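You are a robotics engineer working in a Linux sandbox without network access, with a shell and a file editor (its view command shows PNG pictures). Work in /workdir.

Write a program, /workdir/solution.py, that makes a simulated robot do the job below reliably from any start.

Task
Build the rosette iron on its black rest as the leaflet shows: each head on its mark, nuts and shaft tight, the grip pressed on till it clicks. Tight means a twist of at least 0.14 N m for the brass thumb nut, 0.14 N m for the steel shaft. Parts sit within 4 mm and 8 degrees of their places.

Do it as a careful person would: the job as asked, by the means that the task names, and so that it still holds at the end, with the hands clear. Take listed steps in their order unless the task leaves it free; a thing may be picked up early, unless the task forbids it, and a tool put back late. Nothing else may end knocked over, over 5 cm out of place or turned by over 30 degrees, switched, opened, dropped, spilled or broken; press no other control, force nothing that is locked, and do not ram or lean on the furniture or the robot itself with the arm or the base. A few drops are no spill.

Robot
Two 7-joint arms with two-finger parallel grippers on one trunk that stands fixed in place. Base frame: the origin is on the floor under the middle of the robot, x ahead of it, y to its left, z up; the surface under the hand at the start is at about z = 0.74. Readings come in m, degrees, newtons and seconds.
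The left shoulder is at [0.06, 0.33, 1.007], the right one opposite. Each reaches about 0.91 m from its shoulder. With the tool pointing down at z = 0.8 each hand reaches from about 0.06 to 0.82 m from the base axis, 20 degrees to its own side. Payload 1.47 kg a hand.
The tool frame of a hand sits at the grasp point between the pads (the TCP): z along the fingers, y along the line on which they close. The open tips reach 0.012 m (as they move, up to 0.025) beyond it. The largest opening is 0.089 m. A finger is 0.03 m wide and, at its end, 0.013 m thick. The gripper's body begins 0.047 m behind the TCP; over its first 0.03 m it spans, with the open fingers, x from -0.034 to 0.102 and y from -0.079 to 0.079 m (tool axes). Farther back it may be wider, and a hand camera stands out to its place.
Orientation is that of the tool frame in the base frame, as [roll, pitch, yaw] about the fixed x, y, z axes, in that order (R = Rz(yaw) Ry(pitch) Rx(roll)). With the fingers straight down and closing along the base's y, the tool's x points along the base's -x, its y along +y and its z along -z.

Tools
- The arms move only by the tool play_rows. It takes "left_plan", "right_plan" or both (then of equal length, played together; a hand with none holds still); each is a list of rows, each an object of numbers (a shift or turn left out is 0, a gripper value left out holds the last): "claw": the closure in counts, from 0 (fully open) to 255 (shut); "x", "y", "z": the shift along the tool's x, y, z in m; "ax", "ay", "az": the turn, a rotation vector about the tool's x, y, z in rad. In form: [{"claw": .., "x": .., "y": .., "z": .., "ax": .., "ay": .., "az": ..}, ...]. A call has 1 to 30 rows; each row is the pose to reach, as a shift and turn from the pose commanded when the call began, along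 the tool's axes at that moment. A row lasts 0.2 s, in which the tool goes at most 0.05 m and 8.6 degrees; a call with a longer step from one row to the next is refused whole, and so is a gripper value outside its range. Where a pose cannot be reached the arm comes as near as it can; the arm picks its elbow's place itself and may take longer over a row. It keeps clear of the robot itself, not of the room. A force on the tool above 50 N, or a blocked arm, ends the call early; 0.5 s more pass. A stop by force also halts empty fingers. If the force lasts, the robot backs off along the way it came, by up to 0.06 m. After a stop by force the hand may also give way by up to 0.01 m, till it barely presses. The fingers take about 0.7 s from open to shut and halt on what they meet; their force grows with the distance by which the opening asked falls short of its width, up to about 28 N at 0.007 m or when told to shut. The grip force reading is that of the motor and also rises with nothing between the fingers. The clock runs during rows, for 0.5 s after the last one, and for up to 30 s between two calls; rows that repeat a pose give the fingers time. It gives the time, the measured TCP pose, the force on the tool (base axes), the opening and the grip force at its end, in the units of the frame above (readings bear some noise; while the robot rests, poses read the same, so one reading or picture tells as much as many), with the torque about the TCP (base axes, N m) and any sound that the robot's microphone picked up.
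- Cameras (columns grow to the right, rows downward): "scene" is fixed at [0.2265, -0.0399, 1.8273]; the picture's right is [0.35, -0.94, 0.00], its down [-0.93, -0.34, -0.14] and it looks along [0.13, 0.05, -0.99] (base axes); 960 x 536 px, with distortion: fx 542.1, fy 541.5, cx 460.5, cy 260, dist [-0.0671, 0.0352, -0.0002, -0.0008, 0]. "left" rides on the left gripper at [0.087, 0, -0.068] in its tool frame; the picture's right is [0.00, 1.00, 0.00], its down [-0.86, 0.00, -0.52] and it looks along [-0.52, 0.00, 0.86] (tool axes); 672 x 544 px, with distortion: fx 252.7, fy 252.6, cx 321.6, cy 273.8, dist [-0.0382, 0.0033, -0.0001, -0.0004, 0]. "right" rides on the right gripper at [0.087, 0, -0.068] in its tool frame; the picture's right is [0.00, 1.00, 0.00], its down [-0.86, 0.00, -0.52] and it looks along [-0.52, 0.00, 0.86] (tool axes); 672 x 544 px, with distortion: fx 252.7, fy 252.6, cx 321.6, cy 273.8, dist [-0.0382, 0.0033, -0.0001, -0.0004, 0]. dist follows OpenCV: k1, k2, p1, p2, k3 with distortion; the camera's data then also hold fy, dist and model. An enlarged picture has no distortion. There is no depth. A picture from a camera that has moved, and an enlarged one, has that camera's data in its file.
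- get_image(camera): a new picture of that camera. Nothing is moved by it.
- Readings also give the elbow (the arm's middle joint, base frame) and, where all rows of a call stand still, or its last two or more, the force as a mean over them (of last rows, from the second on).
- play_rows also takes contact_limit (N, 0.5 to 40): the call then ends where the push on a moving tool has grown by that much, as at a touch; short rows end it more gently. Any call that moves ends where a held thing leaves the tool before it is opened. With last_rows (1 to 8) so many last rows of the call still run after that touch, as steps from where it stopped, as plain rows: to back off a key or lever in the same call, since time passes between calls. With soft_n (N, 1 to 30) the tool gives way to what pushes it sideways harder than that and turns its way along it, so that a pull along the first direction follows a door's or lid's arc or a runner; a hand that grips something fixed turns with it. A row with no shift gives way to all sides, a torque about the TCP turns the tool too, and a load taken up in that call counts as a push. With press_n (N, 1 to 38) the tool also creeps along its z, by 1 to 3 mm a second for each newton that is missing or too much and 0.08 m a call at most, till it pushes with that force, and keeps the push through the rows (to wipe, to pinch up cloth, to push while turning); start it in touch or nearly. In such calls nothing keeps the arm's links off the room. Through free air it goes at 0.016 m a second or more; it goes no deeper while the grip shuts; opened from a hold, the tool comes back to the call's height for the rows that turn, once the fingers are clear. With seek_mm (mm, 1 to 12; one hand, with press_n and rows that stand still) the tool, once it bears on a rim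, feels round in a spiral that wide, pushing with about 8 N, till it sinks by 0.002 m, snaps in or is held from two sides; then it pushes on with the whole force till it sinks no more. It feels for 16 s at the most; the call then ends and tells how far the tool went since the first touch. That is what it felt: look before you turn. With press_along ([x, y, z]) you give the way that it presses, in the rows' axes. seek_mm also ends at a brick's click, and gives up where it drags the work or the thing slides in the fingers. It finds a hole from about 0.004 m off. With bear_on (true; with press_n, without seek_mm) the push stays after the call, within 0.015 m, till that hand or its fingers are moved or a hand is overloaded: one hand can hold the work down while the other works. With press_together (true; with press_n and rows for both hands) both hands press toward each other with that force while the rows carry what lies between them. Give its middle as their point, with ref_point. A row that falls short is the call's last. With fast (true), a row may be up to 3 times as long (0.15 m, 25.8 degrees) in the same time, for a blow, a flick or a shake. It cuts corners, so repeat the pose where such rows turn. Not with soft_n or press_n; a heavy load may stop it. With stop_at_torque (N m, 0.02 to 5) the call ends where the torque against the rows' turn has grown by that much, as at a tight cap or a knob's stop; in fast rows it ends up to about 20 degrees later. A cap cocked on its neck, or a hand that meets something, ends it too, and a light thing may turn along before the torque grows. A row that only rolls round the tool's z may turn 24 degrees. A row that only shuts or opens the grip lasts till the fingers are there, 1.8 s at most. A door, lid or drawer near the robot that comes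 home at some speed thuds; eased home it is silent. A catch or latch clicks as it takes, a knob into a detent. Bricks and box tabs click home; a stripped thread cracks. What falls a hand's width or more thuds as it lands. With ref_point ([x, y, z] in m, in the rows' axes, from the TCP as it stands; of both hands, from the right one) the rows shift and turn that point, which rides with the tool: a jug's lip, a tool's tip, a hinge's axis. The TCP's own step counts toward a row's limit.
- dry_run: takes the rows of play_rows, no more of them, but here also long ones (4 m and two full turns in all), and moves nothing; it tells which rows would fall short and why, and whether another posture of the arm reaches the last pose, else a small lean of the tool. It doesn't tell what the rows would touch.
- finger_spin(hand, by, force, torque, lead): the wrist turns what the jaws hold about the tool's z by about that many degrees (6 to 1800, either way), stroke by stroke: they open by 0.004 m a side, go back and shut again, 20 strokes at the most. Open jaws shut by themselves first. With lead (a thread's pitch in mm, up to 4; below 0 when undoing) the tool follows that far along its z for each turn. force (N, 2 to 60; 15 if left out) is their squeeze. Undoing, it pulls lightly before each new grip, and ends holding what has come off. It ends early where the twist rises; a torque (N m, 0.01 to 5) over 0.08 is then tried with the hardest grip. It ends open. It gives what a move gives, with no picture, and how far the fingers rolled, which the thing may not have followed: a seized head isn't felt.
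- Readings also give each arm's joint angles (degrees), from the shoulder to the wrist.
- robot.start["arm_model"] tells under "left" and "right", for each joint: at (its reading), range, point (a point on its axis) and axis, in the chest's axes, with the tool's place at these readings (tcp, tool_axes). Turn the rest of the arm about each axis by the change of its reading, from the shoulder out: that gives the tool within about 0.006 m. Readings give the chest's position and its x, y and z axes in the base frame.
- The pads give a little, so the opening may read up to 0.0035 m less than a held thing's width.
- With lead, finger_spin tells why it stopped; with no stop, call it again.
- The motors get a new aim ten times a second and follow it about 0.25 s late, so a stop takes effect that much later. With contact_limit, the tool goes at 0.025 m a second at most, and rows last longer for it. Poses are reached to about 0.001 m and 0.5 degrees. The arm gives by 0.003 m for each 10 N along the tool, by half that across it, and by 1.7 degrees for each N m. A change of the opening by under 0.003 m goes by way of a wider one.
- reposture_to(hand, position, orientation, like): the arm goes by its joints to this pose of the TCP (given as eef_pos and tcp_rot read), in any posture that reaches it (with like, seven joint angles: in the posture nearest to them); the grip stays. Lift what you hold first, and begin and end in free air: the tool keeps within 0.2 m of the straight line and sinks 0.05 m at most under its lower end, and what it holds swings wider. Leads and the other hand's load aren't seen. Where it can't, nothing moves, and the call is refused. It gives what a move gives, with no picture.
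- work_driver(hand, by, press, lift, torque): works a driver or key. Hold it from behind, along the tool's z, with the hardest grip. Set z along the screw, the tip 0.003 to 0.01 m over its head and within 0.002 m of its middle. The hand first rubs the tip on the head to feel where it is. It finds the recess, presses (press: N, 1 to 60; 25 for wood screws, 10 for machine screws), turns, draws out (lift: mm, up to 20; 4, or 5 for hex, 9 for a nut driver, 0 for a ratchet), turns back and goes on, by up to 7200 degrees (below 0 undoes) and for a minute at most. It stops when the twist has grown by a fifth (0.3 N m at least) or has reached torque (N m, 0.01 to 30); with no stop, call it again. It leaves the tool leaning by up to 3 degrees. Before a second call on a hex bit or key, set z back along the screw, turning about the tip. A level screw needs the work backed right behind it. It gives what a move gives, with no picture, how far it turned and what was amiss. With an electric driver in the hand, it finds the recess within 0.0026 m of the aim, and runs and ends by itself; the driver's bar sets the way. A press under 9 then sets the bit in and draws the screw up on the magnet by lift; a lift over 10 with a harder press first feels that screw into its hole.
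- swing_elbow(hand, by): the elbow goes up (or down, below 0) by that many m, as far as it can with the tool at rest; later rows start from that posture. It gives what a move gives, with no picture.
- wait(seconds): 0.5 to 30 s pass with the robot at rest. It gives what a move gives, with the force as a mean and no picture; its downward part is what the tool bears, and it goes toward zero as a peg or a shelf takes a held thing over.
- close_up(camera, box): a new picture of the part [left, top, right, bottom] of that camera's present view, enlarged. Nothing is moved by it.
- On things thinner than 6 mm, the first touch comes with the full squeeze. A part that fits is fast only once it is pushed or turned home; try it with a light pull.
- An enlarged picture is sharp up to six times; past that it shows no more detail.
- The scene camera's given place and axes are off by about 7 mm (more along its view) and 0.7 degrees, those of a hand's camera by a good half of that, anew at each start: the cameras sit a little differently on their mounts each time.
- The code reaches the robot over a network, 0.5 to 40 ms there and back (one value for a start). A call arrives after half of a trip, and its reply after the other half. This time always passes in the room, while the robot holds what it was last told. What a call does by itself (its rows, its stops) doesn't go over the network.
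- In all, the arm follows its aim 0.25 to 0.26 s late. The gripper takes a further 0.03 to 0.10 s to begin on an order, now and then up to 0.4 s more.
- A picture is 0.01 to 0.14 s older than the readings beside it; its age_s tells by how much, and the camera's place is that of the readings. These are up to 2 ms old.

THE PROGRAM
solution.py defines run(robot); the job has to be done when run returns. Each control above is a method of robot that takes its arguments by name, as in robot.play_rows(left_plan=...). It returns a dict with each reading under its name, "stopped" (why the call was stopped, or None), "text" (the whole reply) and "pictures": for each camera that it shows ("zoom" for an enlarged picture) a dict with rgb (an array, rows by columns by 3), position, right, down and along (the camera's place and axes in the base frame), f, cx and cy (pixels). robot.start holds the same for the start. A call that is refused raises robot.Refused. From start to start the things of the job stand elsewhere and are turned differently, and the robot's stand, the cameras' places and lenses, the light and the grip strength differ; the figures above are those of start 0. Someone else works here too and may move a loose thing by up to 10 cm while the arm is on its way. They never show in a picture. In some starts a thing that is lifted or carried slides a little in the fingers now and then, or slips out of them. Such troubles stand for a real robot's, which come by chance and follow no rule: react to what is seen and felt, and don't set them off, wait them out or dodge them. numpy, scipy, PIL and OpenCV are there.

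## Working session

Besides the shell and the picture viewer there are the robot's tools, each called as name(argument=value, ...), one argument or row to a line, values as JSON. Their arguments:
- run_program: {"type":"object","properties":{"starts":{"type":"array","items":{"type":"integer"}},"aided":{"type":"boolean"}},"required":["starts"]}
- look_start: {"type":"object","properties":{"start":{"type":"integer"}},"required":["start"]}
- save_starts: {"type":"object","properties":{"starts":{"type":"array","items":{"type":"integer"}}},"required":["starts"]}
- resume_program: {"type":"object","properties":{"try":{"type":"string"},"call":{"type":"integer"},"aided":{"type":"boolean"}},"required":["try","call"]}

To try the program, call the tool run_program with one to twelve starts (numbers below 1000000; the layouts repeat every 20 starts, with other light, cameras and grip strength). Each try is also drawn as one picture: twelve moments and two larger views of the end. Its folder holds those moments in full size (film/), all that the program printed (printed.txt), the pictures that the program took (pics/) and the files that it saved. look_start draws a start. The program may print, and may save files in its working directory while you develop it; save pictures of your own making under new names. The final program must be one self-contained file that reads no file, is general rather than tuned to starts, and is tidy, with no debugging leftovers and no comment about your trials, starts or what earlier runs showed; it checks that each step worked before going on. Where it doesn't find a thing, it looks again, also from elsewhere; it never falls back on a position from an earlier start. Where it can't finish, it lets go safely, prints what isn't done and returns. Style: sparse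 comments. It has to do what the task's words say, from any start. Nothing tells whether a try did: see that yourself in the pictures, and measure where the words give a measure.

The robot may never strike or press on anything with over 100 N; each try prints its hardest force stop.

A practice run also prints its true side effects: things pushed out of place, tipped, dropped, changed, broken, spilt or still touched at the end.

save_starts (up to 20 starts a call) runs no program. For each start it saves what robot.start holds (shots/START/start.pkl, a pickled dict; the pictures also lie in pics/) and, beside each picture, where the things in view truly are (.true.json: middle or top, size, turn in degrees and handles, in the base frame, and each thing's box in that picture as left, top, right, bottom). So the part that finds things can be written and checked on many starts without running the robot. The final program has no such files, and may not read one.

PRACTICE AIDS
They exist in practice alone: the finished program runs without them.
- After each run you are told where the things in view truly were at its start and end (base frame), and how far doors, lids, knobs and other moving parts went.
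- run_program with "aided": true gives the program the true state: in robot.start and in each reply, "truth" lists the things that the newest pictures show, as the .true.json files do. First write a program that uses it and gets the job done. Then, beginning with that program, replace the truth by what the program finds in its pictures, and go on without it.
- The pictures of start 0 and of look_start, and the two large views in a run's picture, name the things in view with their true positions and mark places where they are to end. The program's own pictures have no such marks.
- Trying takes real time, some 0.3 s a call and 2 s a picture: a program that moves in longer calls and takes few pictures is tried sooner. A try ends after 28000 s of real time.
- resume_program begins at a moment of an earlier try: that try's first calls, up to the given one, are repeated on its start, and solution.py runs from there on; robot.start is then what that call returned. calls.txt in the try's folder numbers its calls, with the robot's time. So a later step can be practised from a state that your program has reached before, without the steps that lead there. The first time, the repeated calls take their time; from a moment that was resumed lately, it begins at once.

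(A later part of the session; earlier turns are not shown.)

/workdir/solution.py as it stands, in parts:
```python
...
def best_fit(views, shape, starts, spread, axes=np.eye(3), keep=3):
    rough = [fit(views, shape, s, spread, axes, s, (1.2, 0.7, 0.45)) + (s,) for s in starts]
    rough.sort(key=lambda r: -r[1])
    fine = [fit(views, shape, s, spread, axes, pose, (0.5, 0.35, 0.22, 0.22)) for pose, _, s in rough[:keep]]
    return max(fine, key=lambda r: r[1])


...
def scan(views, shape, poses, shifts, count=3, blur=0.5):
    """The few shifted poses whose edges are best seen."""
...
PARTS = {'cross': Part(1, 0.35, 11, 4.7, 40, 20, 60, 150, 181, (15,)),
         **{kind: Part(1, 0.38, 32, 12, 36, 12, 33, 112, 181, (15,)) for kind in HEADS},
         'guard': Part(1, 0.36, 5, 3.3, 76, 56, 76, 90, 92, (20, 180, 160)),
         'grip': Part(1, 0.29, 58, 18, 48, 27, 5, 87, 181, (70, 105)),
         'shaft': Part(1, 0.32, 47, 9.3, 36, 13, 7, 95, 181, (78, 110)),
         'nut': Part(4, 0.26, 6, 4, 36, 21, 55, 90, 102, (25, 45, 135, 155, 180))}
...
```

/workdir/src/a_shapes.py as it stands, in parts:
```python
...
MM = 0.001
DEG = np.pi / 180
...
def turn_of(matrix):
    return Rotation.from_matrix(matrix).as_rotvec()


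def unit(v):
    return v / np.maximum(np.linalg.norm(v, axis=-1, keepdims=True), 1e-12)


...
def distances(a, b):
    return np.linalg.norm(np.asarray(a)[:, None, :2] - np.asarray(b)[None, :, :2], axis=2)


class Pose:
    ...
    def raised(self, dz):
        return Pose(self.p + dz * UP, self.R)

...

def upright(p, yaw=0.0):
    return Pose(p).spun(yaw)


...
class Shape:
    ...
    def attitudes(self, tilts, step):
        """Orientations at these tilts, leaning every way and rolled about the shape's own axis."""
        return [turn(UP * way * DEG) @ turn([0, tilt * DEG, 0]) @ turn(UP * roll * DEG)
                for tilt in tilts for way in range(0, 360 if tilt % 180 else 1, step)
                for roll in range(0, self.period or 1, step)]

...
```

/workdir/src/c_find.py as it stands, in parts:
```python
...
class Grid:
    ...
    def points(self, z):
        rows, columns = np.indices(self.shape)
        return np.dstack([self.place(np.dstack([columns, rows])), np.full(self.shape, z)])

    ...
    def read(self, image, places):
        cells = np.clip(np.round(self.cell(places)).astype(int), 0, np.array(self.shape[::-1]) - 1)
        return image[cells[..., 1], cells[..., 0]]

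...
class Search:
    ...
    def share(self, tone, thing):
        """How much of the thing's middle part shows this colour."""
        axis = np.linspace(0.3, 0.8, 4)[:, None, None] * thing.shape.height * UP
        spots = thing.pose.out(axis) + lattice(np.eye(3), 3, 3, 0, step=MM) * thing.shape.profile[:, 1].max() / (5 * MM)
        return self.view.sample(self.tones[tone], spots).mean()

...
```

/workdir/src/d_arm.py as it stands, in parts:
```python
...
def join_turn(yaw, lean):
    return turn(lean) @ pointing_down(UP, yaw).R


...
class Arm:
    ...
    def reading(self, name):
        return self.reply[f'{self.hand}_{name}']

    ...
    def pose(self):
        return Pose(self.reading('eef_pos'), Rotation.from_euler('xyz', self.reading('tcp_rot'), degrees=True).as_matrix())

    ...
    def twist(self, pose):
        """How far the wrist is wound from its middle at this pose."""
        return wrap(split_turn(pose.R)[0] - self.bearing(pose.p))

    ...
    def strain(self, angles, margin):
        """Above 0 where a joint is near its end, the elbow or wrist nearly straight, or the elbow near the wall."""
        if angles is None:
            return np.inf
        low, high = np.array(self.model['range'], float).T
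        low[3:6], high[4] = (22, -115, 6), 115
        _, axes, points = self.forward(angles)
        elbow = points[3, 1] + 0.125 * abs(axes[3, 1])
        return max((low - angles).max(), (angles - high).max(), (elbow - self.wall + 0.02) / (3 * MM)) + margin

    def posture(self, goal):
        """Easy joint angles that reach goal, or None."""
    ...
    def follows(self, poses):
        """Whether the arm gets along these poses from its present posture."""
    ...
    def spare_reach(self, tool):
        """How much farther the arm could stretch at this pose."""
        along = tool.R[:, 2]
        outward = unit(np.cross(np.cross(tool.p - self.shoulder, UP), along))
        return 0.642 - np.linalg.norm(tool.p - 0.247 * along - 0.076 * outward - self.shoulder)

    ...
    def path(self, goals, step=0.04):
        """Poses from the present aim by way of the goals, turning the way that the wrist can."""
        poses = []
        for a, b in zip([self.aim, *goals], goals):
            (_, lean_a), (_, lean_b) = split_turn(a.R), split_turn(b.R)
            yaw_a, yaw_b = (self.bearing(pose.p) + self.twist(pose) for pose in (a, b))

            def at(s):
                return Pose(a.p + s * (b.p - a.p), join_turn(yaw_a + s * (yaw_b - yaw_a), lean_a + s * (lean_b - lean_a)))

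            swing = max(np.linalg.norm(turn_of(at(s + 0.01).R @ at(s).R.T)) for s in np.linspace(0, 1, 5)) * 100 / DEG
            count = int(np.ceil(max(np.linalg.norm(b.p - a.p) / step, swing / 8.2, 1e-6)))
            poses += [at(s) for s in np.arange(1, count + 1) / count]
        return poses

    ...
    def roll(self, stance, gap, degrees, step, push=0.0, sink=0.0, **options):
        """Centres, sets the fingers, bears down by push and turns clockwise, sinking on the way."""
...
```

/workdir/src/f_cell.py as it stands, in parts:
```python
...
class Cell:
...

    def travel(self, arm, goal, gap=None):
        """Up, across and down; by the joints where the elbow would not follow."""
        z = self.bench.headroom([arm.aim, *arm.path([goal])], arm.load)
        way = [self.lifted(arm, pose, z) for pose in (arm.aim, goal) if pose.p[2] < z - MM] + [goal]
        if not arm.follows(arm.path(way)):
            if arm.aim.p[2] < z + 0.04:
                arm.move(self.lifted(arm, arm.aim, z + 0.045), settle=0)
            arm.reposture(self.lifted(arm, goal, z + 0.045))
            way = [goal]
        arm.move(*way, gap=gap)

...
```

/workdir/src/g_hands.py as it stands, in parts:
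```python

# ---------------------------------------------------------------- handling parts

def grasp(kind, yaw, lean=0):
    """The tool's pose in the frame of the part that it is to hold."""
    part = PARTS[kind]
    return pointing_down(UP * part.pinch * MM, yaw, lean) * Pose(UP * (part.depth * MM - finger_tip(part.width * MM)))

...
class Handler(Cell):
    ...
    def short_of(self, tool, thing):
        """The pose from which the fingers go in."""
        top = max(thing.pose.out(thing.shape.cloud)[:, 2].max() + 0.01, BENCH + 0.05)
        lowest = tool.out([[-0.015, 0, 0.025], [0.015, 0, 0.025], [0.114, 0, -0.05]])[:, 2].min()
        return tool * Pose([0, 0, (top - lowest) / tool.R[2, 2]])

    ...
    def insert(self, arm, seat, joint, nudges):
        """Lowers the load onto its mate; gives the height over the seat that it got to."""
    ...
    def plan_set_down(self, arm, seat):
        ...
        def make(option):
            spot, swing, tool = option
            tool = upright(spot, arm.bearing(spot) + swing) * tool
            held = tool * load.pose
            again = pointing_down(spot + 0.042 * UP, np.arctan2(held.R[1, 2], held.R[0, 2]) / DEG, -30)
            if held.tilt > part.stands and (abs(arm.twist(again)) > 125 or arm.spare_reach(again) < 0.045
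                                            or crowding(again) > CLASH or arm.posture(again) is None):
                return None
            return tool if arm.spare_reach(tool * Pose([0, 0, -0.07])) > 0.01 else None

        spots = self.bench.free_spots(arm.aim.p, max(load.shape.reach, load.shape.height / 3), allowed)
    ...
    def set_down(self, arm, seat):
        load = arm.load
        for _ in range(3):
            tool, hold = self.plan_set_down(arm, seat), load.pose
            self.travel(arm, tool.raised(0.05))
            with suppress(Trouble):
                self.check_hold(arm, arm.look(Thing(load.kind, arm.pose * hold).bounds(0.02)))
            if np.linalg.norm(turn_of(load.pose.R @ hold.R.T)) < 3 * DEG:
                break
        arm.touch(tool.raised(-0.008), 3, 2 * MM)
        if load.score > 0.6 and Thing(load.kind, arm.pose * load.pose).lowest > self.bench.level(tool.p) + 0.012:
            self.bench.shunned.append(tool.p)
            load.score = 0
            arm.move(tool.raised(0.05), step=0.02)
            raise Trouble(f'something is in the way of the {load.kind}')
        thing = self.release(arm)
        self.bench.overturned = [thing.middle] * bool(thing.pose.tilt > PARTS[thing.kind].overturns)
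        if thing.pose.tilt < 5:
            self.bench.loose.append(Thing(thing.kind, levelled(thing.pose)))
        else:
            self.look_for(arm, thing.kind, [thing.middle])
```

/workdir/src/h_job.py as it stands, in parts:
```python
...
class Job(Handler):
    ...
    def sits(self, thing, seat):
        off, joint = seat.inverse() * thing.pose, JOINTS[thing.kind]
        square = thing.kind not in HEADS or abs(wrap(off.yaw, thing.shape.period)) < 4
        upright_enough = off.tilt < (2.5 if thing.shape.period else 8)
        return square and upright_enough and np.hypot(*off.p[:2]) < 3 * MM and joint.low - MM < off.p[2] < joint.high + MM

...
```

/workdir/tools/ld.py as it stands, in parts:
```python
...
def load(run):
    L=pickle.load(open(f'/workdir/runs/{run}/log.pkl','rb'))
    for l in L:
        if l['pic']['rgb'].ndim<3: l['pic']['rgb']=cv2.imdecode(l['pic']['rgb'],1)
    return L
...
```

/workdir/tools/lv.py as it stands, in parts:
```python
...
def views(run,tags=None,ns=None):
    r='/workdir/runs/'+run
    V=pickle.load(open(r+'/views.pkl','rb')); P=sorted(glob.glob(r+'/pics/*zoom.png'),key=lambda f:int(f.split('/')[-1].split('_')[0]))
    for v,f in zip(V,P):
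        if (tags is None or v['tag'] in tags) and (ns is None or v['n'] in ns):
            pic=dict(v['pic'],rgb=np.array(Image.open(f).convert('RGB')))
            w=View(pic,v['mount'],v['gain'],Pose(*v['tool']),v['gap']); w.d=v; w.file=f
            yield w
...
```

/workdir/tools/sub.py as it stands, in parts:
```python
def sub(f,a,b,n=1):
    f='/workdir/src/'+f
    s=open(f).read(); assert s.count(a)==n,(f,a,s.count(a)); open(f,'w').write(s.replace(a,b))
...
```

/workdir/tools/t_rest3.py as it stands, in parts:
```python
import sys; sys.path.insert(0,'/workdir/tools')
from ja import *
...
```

```bash
cd /workdir; cat src/c_find.py; awk '{ if (length($0)>120) n++ } END {print n, "lines > 120"}' src/[a-y]_*.py; awk '{ if (length($0)>125) print FILENAME": "FNR": "length($0) }' src/[a-y]_*.py
```

```text
# ---------------------------------------------------------------- finding things

class Grid:
    """A level raster over the bench; rows run along y, columns along x."""

    def __init__(self, low, high, step):
        self.low, self.step = np.array(low[:2], float), step
        self.shape = tuple(np.maximum(np.ceil((np.array(high[:2]) - self.low) / step), 1).astype(int)[::-1])

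    def points(self, z):
        rows, columns = np.indices(self.shape)
        return np.dstack([self.place(np.dstack([columns, rows])), np.full(self.shape, z)])

    def place(self, cells):
        return self.low + np.asarray(cells) * self.step

    def cell(self, places):
        return (np.asarray(places)[..., :2] - self.low) / self.step

    def read(self, image, places):
        cells = np.clip(np.round(self.cell(places)).astype(int), 0, np.array(self.shape[::-1]) - 1)
        return image[cells[..., 1], cells[..., 0]]

    def draw(self, view, z):
        """The view as seen from straight above at height z, and where it is valid."""
        points = self.points(z)
        seen = cv2.resize(view.sees(points[1::3, 1::3]).astype(np.uint8), self.shape[::-1])
        return view.sample(view.rgb, points), cv2.erode(seen, np.ones((5, 5))) > 0


def footprint(view, low, high, step):
    corners = view.on_plane(np.array([[0, 0], [0, 1], [1, 0], [1, 1]]) * view.size, BENCH)[:, :2]
    low, high = np.maximum(corners.min(0), low), np.minimum(corners.max(0), high)
    return Grid(low, np.maximum(high, low + 0.15), step)


def disc(size):
    return cv2.getStructuringElement(cv2.MORPH_ELLIPSE, (int(size) | 1,) * 2)


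def tidy(mask, opening, closing):
    mask = cv2.morphologyEx(mask.astype(np.uint8), cv2.MORPH_OPEN, disc(opening))
    return cv2.morphologyEx(mask, cv2.MORPH_CLOSE, disc(closing))


def blobs(mask, grid):
    """(centre, area in mm², outline) of each patch."""
    found = []
    for line in cv2.findContours(mask, cv2.RETR_EXTERNAL, cv2.CHAIN_APPROX_NONE)[0]:
        m = cv2.moments(line)
        if m['m00'] > 4:
            centre = grid.place([m['m10'] / m['m00'], m['m01'] / m['m00']])
            found.append((centre, m['m00'] * (grid.step / MM) ** 2, grid.place(line[:, 0])))
    return found


def wood_balance(rgb):
    """Channel gains that give the bench its usual tone."""
    r, g, b = rgb[::3, ::3].reshape(-1, 3).T + 1.0
    wood = (r > 60) & (r < 250) & (g < 0.96 * r) & (g > 0.68 * r) & (b < 0.83 * g) & (b > 0.48 * g)
    if wood.mean() < 0.03:
        return np.ones(3)
    return np.array([1, 0.82 / np.median(g[wood] / r[wood]), 0.56 / np.median(b[wood] / r[wood])])


def colours(rgb):
    hue, sat, val = cv2.split(cv2.cvtColor(cv2.GaussianBlur(rgb, (0, 0), 0.7), cv2.COLOR_RGB2HSV))
    wood = (hue > 30) & (hue < 41) & (sat > 0.22) & (sat < 0.68) & (val > 45)
    usual = (np.median(hue[wood]), np.median(val[wood])) if wood.mean() > 0.05 else (35.5, 190)
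    hue = wrap(hue + 35.5 - usual[0])
    gleam = (sat > 0.3) & (val > 190) & (hue > np.where(val > 1.35 * usual[1], 38.3, 40.5))
    glare = (sat > 0.17) & (val > 170) & (hue < 17 + val / 17.5)
    return {
        'wood': wood,
        'green': (hue > 105) & (hue < 175) & (sat > 0.12) & (val > 25),
        'blue': (hue < -120) & (hue > -165) & (sat > 0.3) & (val > 35),
        'white': (sat < np.where((hue > 105) & (hue < 175), 0.1, 0.21)) & (val > 75),
        'red': (np.abs(hue - 5) < 14) & (sat > 0.5) & (val > 60),
        'brass': (hue < 62) & (((hue > 40.5) & (sat > 0.72) & (val > 55)) | gleam),
        'orange': (hue > 8) & (((hue < 21 + 18 * sat) & (sat > 0.5) & (val > 45)) | glare),
    }


def find_rest(view):
    """The rest's pose, from four red marks on the corners of a square, or None."""
    z = POCKETS
    grid = footprint(view, [0.1, -0.6], [0.9, 0.6], 1.5 * MM)
    rgb, seen = grid.draw(view, z)
    marks = np.array([c for c, area, _ in blobs(tidy(colours(rgb)['red'] & seen, 1, 5), grid) if 450 < area < 2400])
    for a in marks:
        for b in marks:
            middle, half = (a + b) / 2, (a - b) / 2
            others = middle + np.outer([1, -1], [-half[1], half[0]])
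            if abs(np.hypot(*half) - 56.6 * MM) < 4 * MM and distances(marks, others).min(0).max() < 7 * MM:
                yaw = np.arctan2(half[1], half[0]) / DEG + 45
                starts = [upright([*middle, z], yaw + quarter) for quarter in (0, 90, 180, 270)]
                pose, score = best_fit([view], MARKS, starts, (5, 5, 8, 1, 1, 2), keep=1)
                return upright([*view.on_plane(view.project(pose.p), z)], pose.yaw) if score > 0.45 else None
    return None


def calibrate(views):
    """The camera's true seat on the hand and the rest's pose, from views of the marks at several turns."""
    corners = np.array([seat.p for seat in SEATS.values()])
    sightings = []
    for view in views:
        rest = find_rest(view)
        if rest is not None:
            pose = fit([view], MARKS, rest, (9, 9, 9, 2, 2, 3))[0]
            sightings.append((view, view.project(pose.out(corners)), rest))
    if len(sightings) < 4:
        raise Trouble('the marks were not seen well enough to set the camera')

    def errors(x):
        found, places = [], upright(x[6:9], x[9]).out(corners)
        for view, pixels, _ in sightings:
            view.remount(x[:6])
            found.append((view.on_plane(pixels, x[8]) - places)[:, :2].ravel() / (0.1 * MM))
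        return np.concatenate(found + [x[:3] / (8 * MM), x[3:6] / DEG, [(x[8] - POCKETS) / (0.1 * MM)]])

    rest = sightings[0][2]
    x = least_squares(errors, np.r_[np.zeros(6), rest.p, rest.yaw], x_scale=[MM] * 9 + [1]).x
    x = least_squares(errors, x, x_scale=[MM] * 9 + [1], loss='soft_l1', f_scale=2).x
    return x[:6], upright(x[6:9], x[9]), np.sqrt(np.mean(errors(x)[:-7] ** 2)) * 0.1 * MM


class Search:
    """Looks for loose parts in one view."""

    # colour, (height, radius) of the discs that show it, least share
    DISCS = {'nut': ('brass', [(8, 10)], 0.22), 'guard': ('orange', [(9, 26)], 0.6),
             'grip': ('orange', [(20, 9), (42, 12), (66, 13), (78, 9)], 0.45),
             'shaft': ('glint', [(17, 12), (59, 7), (105, 4)], 0.07)}

    def __init__(self, view, bench):
        self.view, self.grid = view, footprint(view, bench.low, bench.high, 2 * MM)
        self.tones = {name: mask.astype(np.float32) for name, mask in colours(view.rgb).items()}
        width = max(5, 9 * MM * view.f / (view.eye.p[2] - BENCH))
        glint = cv2.morphologyEx(greyness(view.rgb), cv2.MORPH_TOPHAT, np.ones((int(width),) * 2))
        self.tones['glint'] = np.clip(glint / 25 - 0.4, 0, 1)
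        marks = view.silhouettes([Thing(kind, bench.rest * seat) for kind, seat in SEATS.items()])
        self.tones['orange'] *= 1 - self.tones['red'] * marks
        self.seen = view.sees(self.grid.points(BENCH + 4 * MM))
        self.on_rest = bench.on_rest(self.grid.points(0))
        self.ground = self.tone('wood', 0) + self.tone('green', 0) > 0.5
        self.paper = np.zeros(self.grid.shape, np.uint8)
        behind = self.grid.points(0)[..., 0] > bench.rest.p[0] + 0.09
        white = tidy(tidy((self.tone('white', 0) > 0.5) & behind, 1, 3), 19, 31)
        for line in cv2.findContours(white, cv2.RETR_EXTERNAL, cv2.CHAIN_APPROX_SIMPLE)[0]:
            if cv2.contourArea(line) * self.grid.step ** 2 > 0.06 ** 2:
                cv2.fillConvexPoly(self.paper, cv2.convexHull(line), 1)
        self.open = self.seen & (cv2.dilate(self.paper, disc(7)) == 0)
        self.spectra = {}

    def tone(self, name, z):
        return self.view.sample(self.tones[name], self.grid.points(BENCH + 4 * MM + z))

    def hide(self, tone, things):
        solid = [thing for thing in things if tone == 'glint' or not thing.shape.period]
        self.tones[tone] *= 1 - self.view.silhouettes(solid)

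    def peaks(self, score, least, radius, count, apart=12 * MM):
        rows, columns = np.nonzero((score >= cv2.dilate(score, disc(9))) & (score > least) & self.open)
        found = []
        for k in np.argsort(-score[rows, columns]):
            place = self.grid.place([columns[k], rows[k]])
            ring = circle(radius + 10 * MM, place)
            seen = self.grid.read(self.seen, ring)
            if seen.mean() > 0.4 and self.grid.read(self.ground, ring)[seen].mean() > 0.25:
                if all(np.hypot(*(place - other)) > apart for other, _ in found):
                    found.append((place, (rows[k], columns[k])))
            if len(found) == count:
                break
        return found

    def spectrum(self, z):
        if z not in self.spectra:
            fine = Grid(self.grid.low, self.grid.place(self.grid.shape[::-1]), MM)
            rgb, seen = fine.draw(self.view, BENCH + 5 * MM + z)
            field = cv2.GaussianBlur(edge_field(rgb, 0.7)[..., :2] * seen[..., None], (0, 0), 1.1)[::2, ::2]
            size = [cv2.getOptimalDFTSize(n + 34) for n in self.grid.shape]
            self.spectra[z] = cv2.dft(np.pad(field, [(0, a - b) for a, b in zip(size + [2], field.shape)]))
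        return self.spectra[z]

    def by_outline(self, kind, count):
        shape = SHAPES[kind]
        edges = shape.edges[shape.edges[:, 2] == shape.edges[0, 2]]
        spectrum = self.spectrum(edges[0, 2])
        yaws = np.arange(0, shape.period, 3 if kind == 'cross' else 6)
        maps = []
        for yaw in yaws:
            spots = upright([0, 0, 0], yaw).out(edges[:, :3])[:, :2] / self.grid.step
            doubled = -polar(1, 2 * (np.arctan2(edges[:, 4], edges[:, 3]) + yaw * DEG)) / len(edges)
            pattern = np.zeros_like(spectrum)
            for corner in np.ndindex(2, 2):
                cells = np.floor(spots).astype(int) + corner
                np.add.at(pattern, (cells[:, 1], cells[:, 0]), doubled * (1 - np.abs(spots - cells)).prod(1)[:, None])
            likeness = cv2.idft(cv2.mulSpectrums(spectrum, cv2.dft(pattern), 0, conjB=True), flags=cv2.DFT_SCALE)
            maps.append(likeness[:self.grid.shape[0], :self.grid.shape[1], 0])
        which = np.argmax(maps, 0)
        return [upright([*place, BENCH + 5 * MM], yaws[which[cell]])
                for place, cell in self.peaks(np.max(maps, 0), 0.12, shape.reach, count)]

    def by_colour(self, kind, count):
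        tone, discs, least = self.DISCS[kind]
        shares = []
        for z, r in discs:
            layer = self.tone(tone, z * MM)
            shares.append(cv2.filter2D(layer, -1, disc(r) / disc(r).sum()))
        share = np.maximum(np.prod(shares, 0), 0) ** (1 / len(discs))
        return [upright([*place, BENCH + 4 * MM]) for place, _ in self.peaks(share, least, SHAPES[kind].reach, count)]

    def tangles(self, known, count):
        """Places with edges in all directions that no known thing accounts for."""
        field = self.view.edge_field()[..., :2] * (1 - self.view.silhouettes(known))[..., None]
        field = field * (np.linalg.norm(field, axis=2, keepdims=True) > 0.3)
        sigma = 8 * MM * self.view.f / (self.view.eye.p[2] - BENCH)
        smooth = cv2.GaussianBlur(np.dstack([field, np.linalg.norm(field, axis=2)]), (0, 0), sigma)
        self.tones['tangle'] = smooth[..., 2] - np.linalg.norm(smooth[..., :2], axis=2)
        return [place for place, _ in self.peaks(self.tone('tangle', 12 * MM), 0.03, 0.04, count, 0.035)]

    def patches(self, tone, known, count):
        """Places of this colour that no known thing accounts for."""
        self.hide(tone, known)
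        share = cv2.GaussianBlur(self.tone(tone, 10 * MM), (0, 0), 7)
        return [place for place, _ in self.peaks(share, 0.03 if tone == 'glint' else 0.25, 0.04, count, 0.035)]

    def share(self, tone, thing):
        """How much of the thing's middle part shows this colour."""
        axis = np.linspace(0.3, 0.8, 4)[:, None, None] * thing.shape.height * UP
        spots = thing.pose.out(axis) + lattice(np.eye(3), 3, 3, 0, step=MM) * thing.shape.profile[:, 1].max() / (5 * MM)
        return self.view.sample(self.tones[tone], spots).mean()

    def belief(self, thing):
        """Above 1 where such a part is taken to lie."""
        belief = match(self.view, thing.shape, thing.pose) / PARTS[thing.kind].least
        if thing.kind == 'nut':
            brass = self.share('brass', thing)
            belief = min(max(belief, brass / 0.27), brass / 0.1, belief / 0.45, 2.0) * (self.share('orange', thing) < 0.35)
        if thing.kind in ('grip', 'guard'):
            belief = min(belief, self.share('orange', thing) / 0.3)
        if thing.kind == 'shaft' and thing.pose.tilt > 30:
            belief = min(belief, self.share('glint', thing) / 0.06)
        return belief * (self.share('blue', thing) < 0.3)

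    def guesses(self, kind, count):
        return self.by_colour(kind, count) if kind in self.DISCS else self.by_outline(kind, count)
15 lines > 120
src/g_hands.py: 311: 129
```

```bash
cd /workdir; cat > /tmp/e.py <<'E'
import sys; sys.path.insert(0,'/workdir/tools')
from sub import *
sub('d_arm.py',"""        elbow = points[3, 1] + 0.125 * abs(axes[3, 1])
        return max((low - angles).max(), (angles - high).max(), (elbow - self.wall + 0.02) / (3 * MM)) + margin""",
"""        elbow = points[3, 1] + 0.1 * abs(axes[3, 1]) + 0.045
        return max((low - angles).max(), (angles - high).max(), (elbow - self.wall) / (3 * MM)) + margin""")
sub('f_cell.py','''    def travel(self, arm, goal, gap=None):
        """Up, across and down; by the joints where the elbow would not follow."""''','''    def travel(self, arm, goal, gap=None, beyond=()):
        """Up, across and down; by the joints where the elbow would not follow, there or to the poses beyond."""''')
sub('f_cell.py',"if not arm.follows(arm.path(way)):","if not arm.follows(arm.path([*way, *beyond])):")
sub('g_hands.py',"""            self.travel(arm, tool.raised(0.05))
            with suppress""","""            self.travel(arm, tool.raised(0.05), beyond=[tool, tool * BACK_OFF])
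            with suppress""")
sub('g_hands.py',"""            return tool if arm.spare_reach(tool * Pose([0, 0, -0.07])) > 0.01 else None
""","""            away = tool * BACK_OFF
            return tool if arm.spare_reach(away) > 0.005 and arm.posture(away) is not None else None
""")
sub('g_hands.py',"""handling parts

""","""handling parts

BACK_OFF = Pose([0, 0, -0.08])


""")
E
python3 /tmp/e.py; awk '{ if (length($0)>120) print FILENAME": "FNR": "$0 }' src/[a-y]_*.py
```

```text
src/c_find.py: 241:             belief = min(max(belief, brass / 0.27), brass / 0.1, belief / 0.45, 2.0) * (self.share('orange', thing) < 0.35)
src/d_arm.py: 51:         return Pose(self.reading('eef_pos'), Rotation.from_euler('xyz', self.reading('tcp_rot'), degrees=True).as_matrix())
src/d_arm.py: 165:                 return Pose(a.p + s * (b.p - a.p), join_turn(yaw_a + s * (yaw_b - yaw_a), lean_a + s * (lean_b - lean_a)))
src/d_arm.py: 240:         if abs(start - twist) > 1 and self.roll(stance, stance.opening, twist - start, 24 if stance.axis[2] == 1 else 8):
src/e_bench.py: 149:             needed += [self.grid.read(wide, tool.p) + drop, (self.grid.read(narrow, body) - body[:, 2]).max() + tool.p[2]]
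src/g_hands.py: 25:     """(cost, tool pose) of letting a part go over the origin at each lean: upright if it can be, else as it lies best."""
src/g_hands.py: 85:         """The grasp with room for the fingers that is most nearly square to the part; in a tight place, a narrow one."""
src/g_hands.py: 132:                     yield cost + dear * abs(shift) + 12 * lift, (square, (shift * MM, 0, -lift * PARTS[kind].depth * MM))
src/g_hands.py: 168:             shifts = np.vstack([shifts + far * unit(views[0].eye.p - thing.middle) for far in np.arange(0, 0.07, 0.012)])
src/g_hands.py: 172:             groups = [[R] for R in shape.attitudes((0, 180), 360)] + [shape.attitudes([t], 20) for t in tilts if t < 180]
src/g_hands.py: 256:                 cost = 2000 * max(0.05 - np.min(free[2:]), 0) + 2000 * rubbing + rise / MM + lean / 4 + 6 * (swing % 90 > 0)
src/g_hands.py: 283:         near = distances([tool.p], [arm.aim.p])[0, 0] < 0.015 and np.linalg.norm(turn_of(tool.R @ arm.aim.R.T)) < 20 * DEG
src/g_hands.py: 314:         slid, slid_score = best_fit([view], load.shape, scan([view], load.shape, swung, shifts, 5), (3, 0.5, 3, 0.5, 4, 2), axes)
src/h_job.py: 61:         return square and upright_enough and np.hypot(*off.p[:2]) < 3 * MM and joint.low - MM < off.p[2] < joint.high + MM
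src/h_job.py: 121:             roomy = all(arm.spare_reach(self.short_of(tool, thing)) > 0.01 and abs(arm.twist(tool)) < 150 for tool in ends)
```

```bash
cd /workdir; cat > /tmp/e.py <<'E'
import sys; sys.path.insert(0,'/workdir/tools')
from sub import *
sub('g_hands.py',"""            return tool if arm.spare_reach(away) > 0.005 and arm.posture(away) is not None else None
""","""            return tool if arm.spare_reach(away) > 0.005 and (tool.tilt > 150 or arm.posture(away) is not None) else None
""")
sub('g_hands.py',"""            away = tool * BACK_OFF
            return tool if arm.spare_reach(away) > 0.005 and (tool.tilt > 150 or arm.posture(away) is not None) else None
""","""            away = tool * BACK_OFF
            if arm.spare_reach(away) < 0.005 or tool.tilt < 150 and arm.posture(away) is None:
                return None
            return tool
""")
sub('c_find.py',"""            belief = min(max(belief, brass / 0.27), brass / 0.1, belief / 0.45, 2.0) * (self.share('orange', thing) < 0.35)
""","""            belief = min(max(belief, brass / 0.27), brass / 0.1, belief / 0.45, 2.0)
            belief *= self.share('orange', thing) < 0.35
""")
sub('d_arm.py',"""        return Pose(self.reading('eef_pos'), Rotation.from_euler('xyz', self.reading('tcp_rot'), degrees=True).as_matrix())
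""","""        rotation = Rotation.from_euler('xyz', self.reading('tcp_rot'), degrees=True)
        return Pose(self.reading('eef_pos'), rotation.as_matrix())
""")
sub('d_arm.py',"""                return Pose(a.p + s * (b.p - a.p), join_turn(yaw_a + s * (yaw_b - yaw_a), lean_a + s * (lean_b - lean_a)))
""","""                R = join_turn(yaw_a + s * (yaw_b - yaw_a), lean_a + s * (lean_b - lean_a))
                return Pose(a.p + s * (b.p - a.p), R)
""")
sub('d_arm.py',"""        if abs(start - twist) > 1 and self.roll(stance, stance.opening, twist - start, 24 if stance.axis[2] == 1 else 8):
""","""        back_step = 24 if stance.axis[2] == 1 else 8
        if abs(start - twist) > 1 and self.roll(stance, stance.opening, twist - start, back_step):
""")
sub('e_bench.py',"""            needed += [self.grid.read(wide, tool.p) + drop, (self.grid.read(narrow, body) - body[:, 2]).max() + tool.p[2]]
""","""            needed.append(self.grid.read(wide, tool.p) + drop)
            needed.append((self.grid.read(narrow, body) - body[:, 2]).max() + tool.p[2])
""")
sub('g_hands.py',"at each lean: upright if it can be, else as it lies best.","at each lean: upright, or else as it lies best.")
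sub('g_hands.py',"The grasp with room for the fingers that is most nearly square to the part; in a tight place, a narrow one.","The grasp with room for the fingers that is most nearly square; in a tight place, a narrow one.")
sub('g_hands.py',"""                    yield cost + dear * abs(shift) + 12 * lift, (square, (shift * MM, 0, -lift * PARTS[kind].depth * MM))
""","""                    offset = shift * MM, 0, -lift * PARTS[kind].depth * MM
                    yield cost + dear * abs(shift) + 12 * lift, (square, offset)
""")
sub('g_hands.py',"""            shifts = np.vstack([shifts + far * unit(views[0].eye.p - thing.middle) for far in np.arange(0, 0.07, 0.012)])
""","""            sight = unit(views[0].eye.p - thing.middle)
            shifts = np.vstack([shifts + far * sight for far in np.arange(0, 0.07, 0.012)])
""")
sub('g_hands.py',"""            groups = [[R] for R in shape.attitudes((0, 180), 360)] + [shape.attitudes([t], 20) for t in tilts if t < 180]
""","""            groups = [[R] for R in shape.attitudes((0, 180), 360)]
            groups += [shape.attitudes([tilt], 20) for tilt in tilts if tilt < 180]
""")
sub('g_hands.py',"""                cost = 2000 * max(0.05 - np.min(free[2:]), 0) + 2000 * rubbing + rise / MM + lean / 4 + 6 * (swing % 90 > 0)
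""","""                cost = 2000 * (max(0.05 - np.min(free[2:]), 0) + rubbing) + rise / MM + lean / 4 + 6 * (swing % 90 > 0)
""")
sub('g_hands.py',"""        near = distances([tool.p], [arm.aim.p])[0, 0] < 0.015 and np.linalg.norm(turn_of(tool.R @ arm.aim.R.T)) < 20 * DEG
""","""        near = distances([tool.p], [arm.aim.p])[0, 0] < 0.015 and angle_between(tool, arm.aim) < 20
""")
sub('g_hands.py',"if np.linalg.norm(turn_of(load.pose.R @ hold.R.T)) < 3 * DEG:","if angle_between(load.pose, hold) < 3:")
sub('d_arm.py',"swing = max(np.linalg.norm(turn_of(at(s + 0.01).R @ at(s).R.T)) for s in np.linspace(0, 1, 5)) * 100 / DEG","swing = 100 * max(angle_between(at(s + 0.01), at(s)) for s in np.linspace(0, 1, 5))")
sub('a_shapes.py',"""def upright(p, yaw=0.0):""","""def angle_between(a, b):
    return np.linalg.norm(turn_of(a.R @ b.R.T)) / DEG


def upright(p, yaw=0.0):""")
sub('g_hands.py',"""        slid, slid_score = best_fit([view], load.shape, scan([view], load.shape, swung, shifts, 5), (3, 0.5, 3, 0.5, 4, 2), axes)
""","""        starts = scan([view], load.shape, swung, shifts, 5)
        slid, slid_score = best_fit([view], load.shape, starts, (3, 0.5, 3, 0.5, 4, 2), axes)
""")
sub('h_job.py',"""        upright_enough = off.tilt < (2.5 if thing.shape.period else 8)
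        return square and upright_enough and np.hypot""","""        level = off.tilt < (2.5 if thing.shape.period else 8)
        return square and level and np.hypot""")
sub('h_job.py',"""            roomy = all(arm.spare_reach(self.short_of(tool, thing)) > 0.01 and abs(arm.twist(tool)) < 150 for tool in ends)
""","""            roomy = all(arm.spare_reach(self.short_of(end, thing)) > 0.01 and abs(arm.twist(end)) < 150 for end in ends)
""")
E
python3 /tmp/e.py; awk '{ if (length($0)>120) print FILENAME": "FNR": "$0 }' src/[a-y]_*.py; tools/build.sh; python3 -m pyflakes solution.py 2>&1 | head; tail -5 solution.py
```

```text
2161 solution.py
python3.13: No module named pyflakes
        print('halted')
    except BaseException:
        say(traceback.format_exc()); raise
    finally:
        print('t', Dev.t, 'calls', Dev.n, 'cpu', round(time.process_time()))
```

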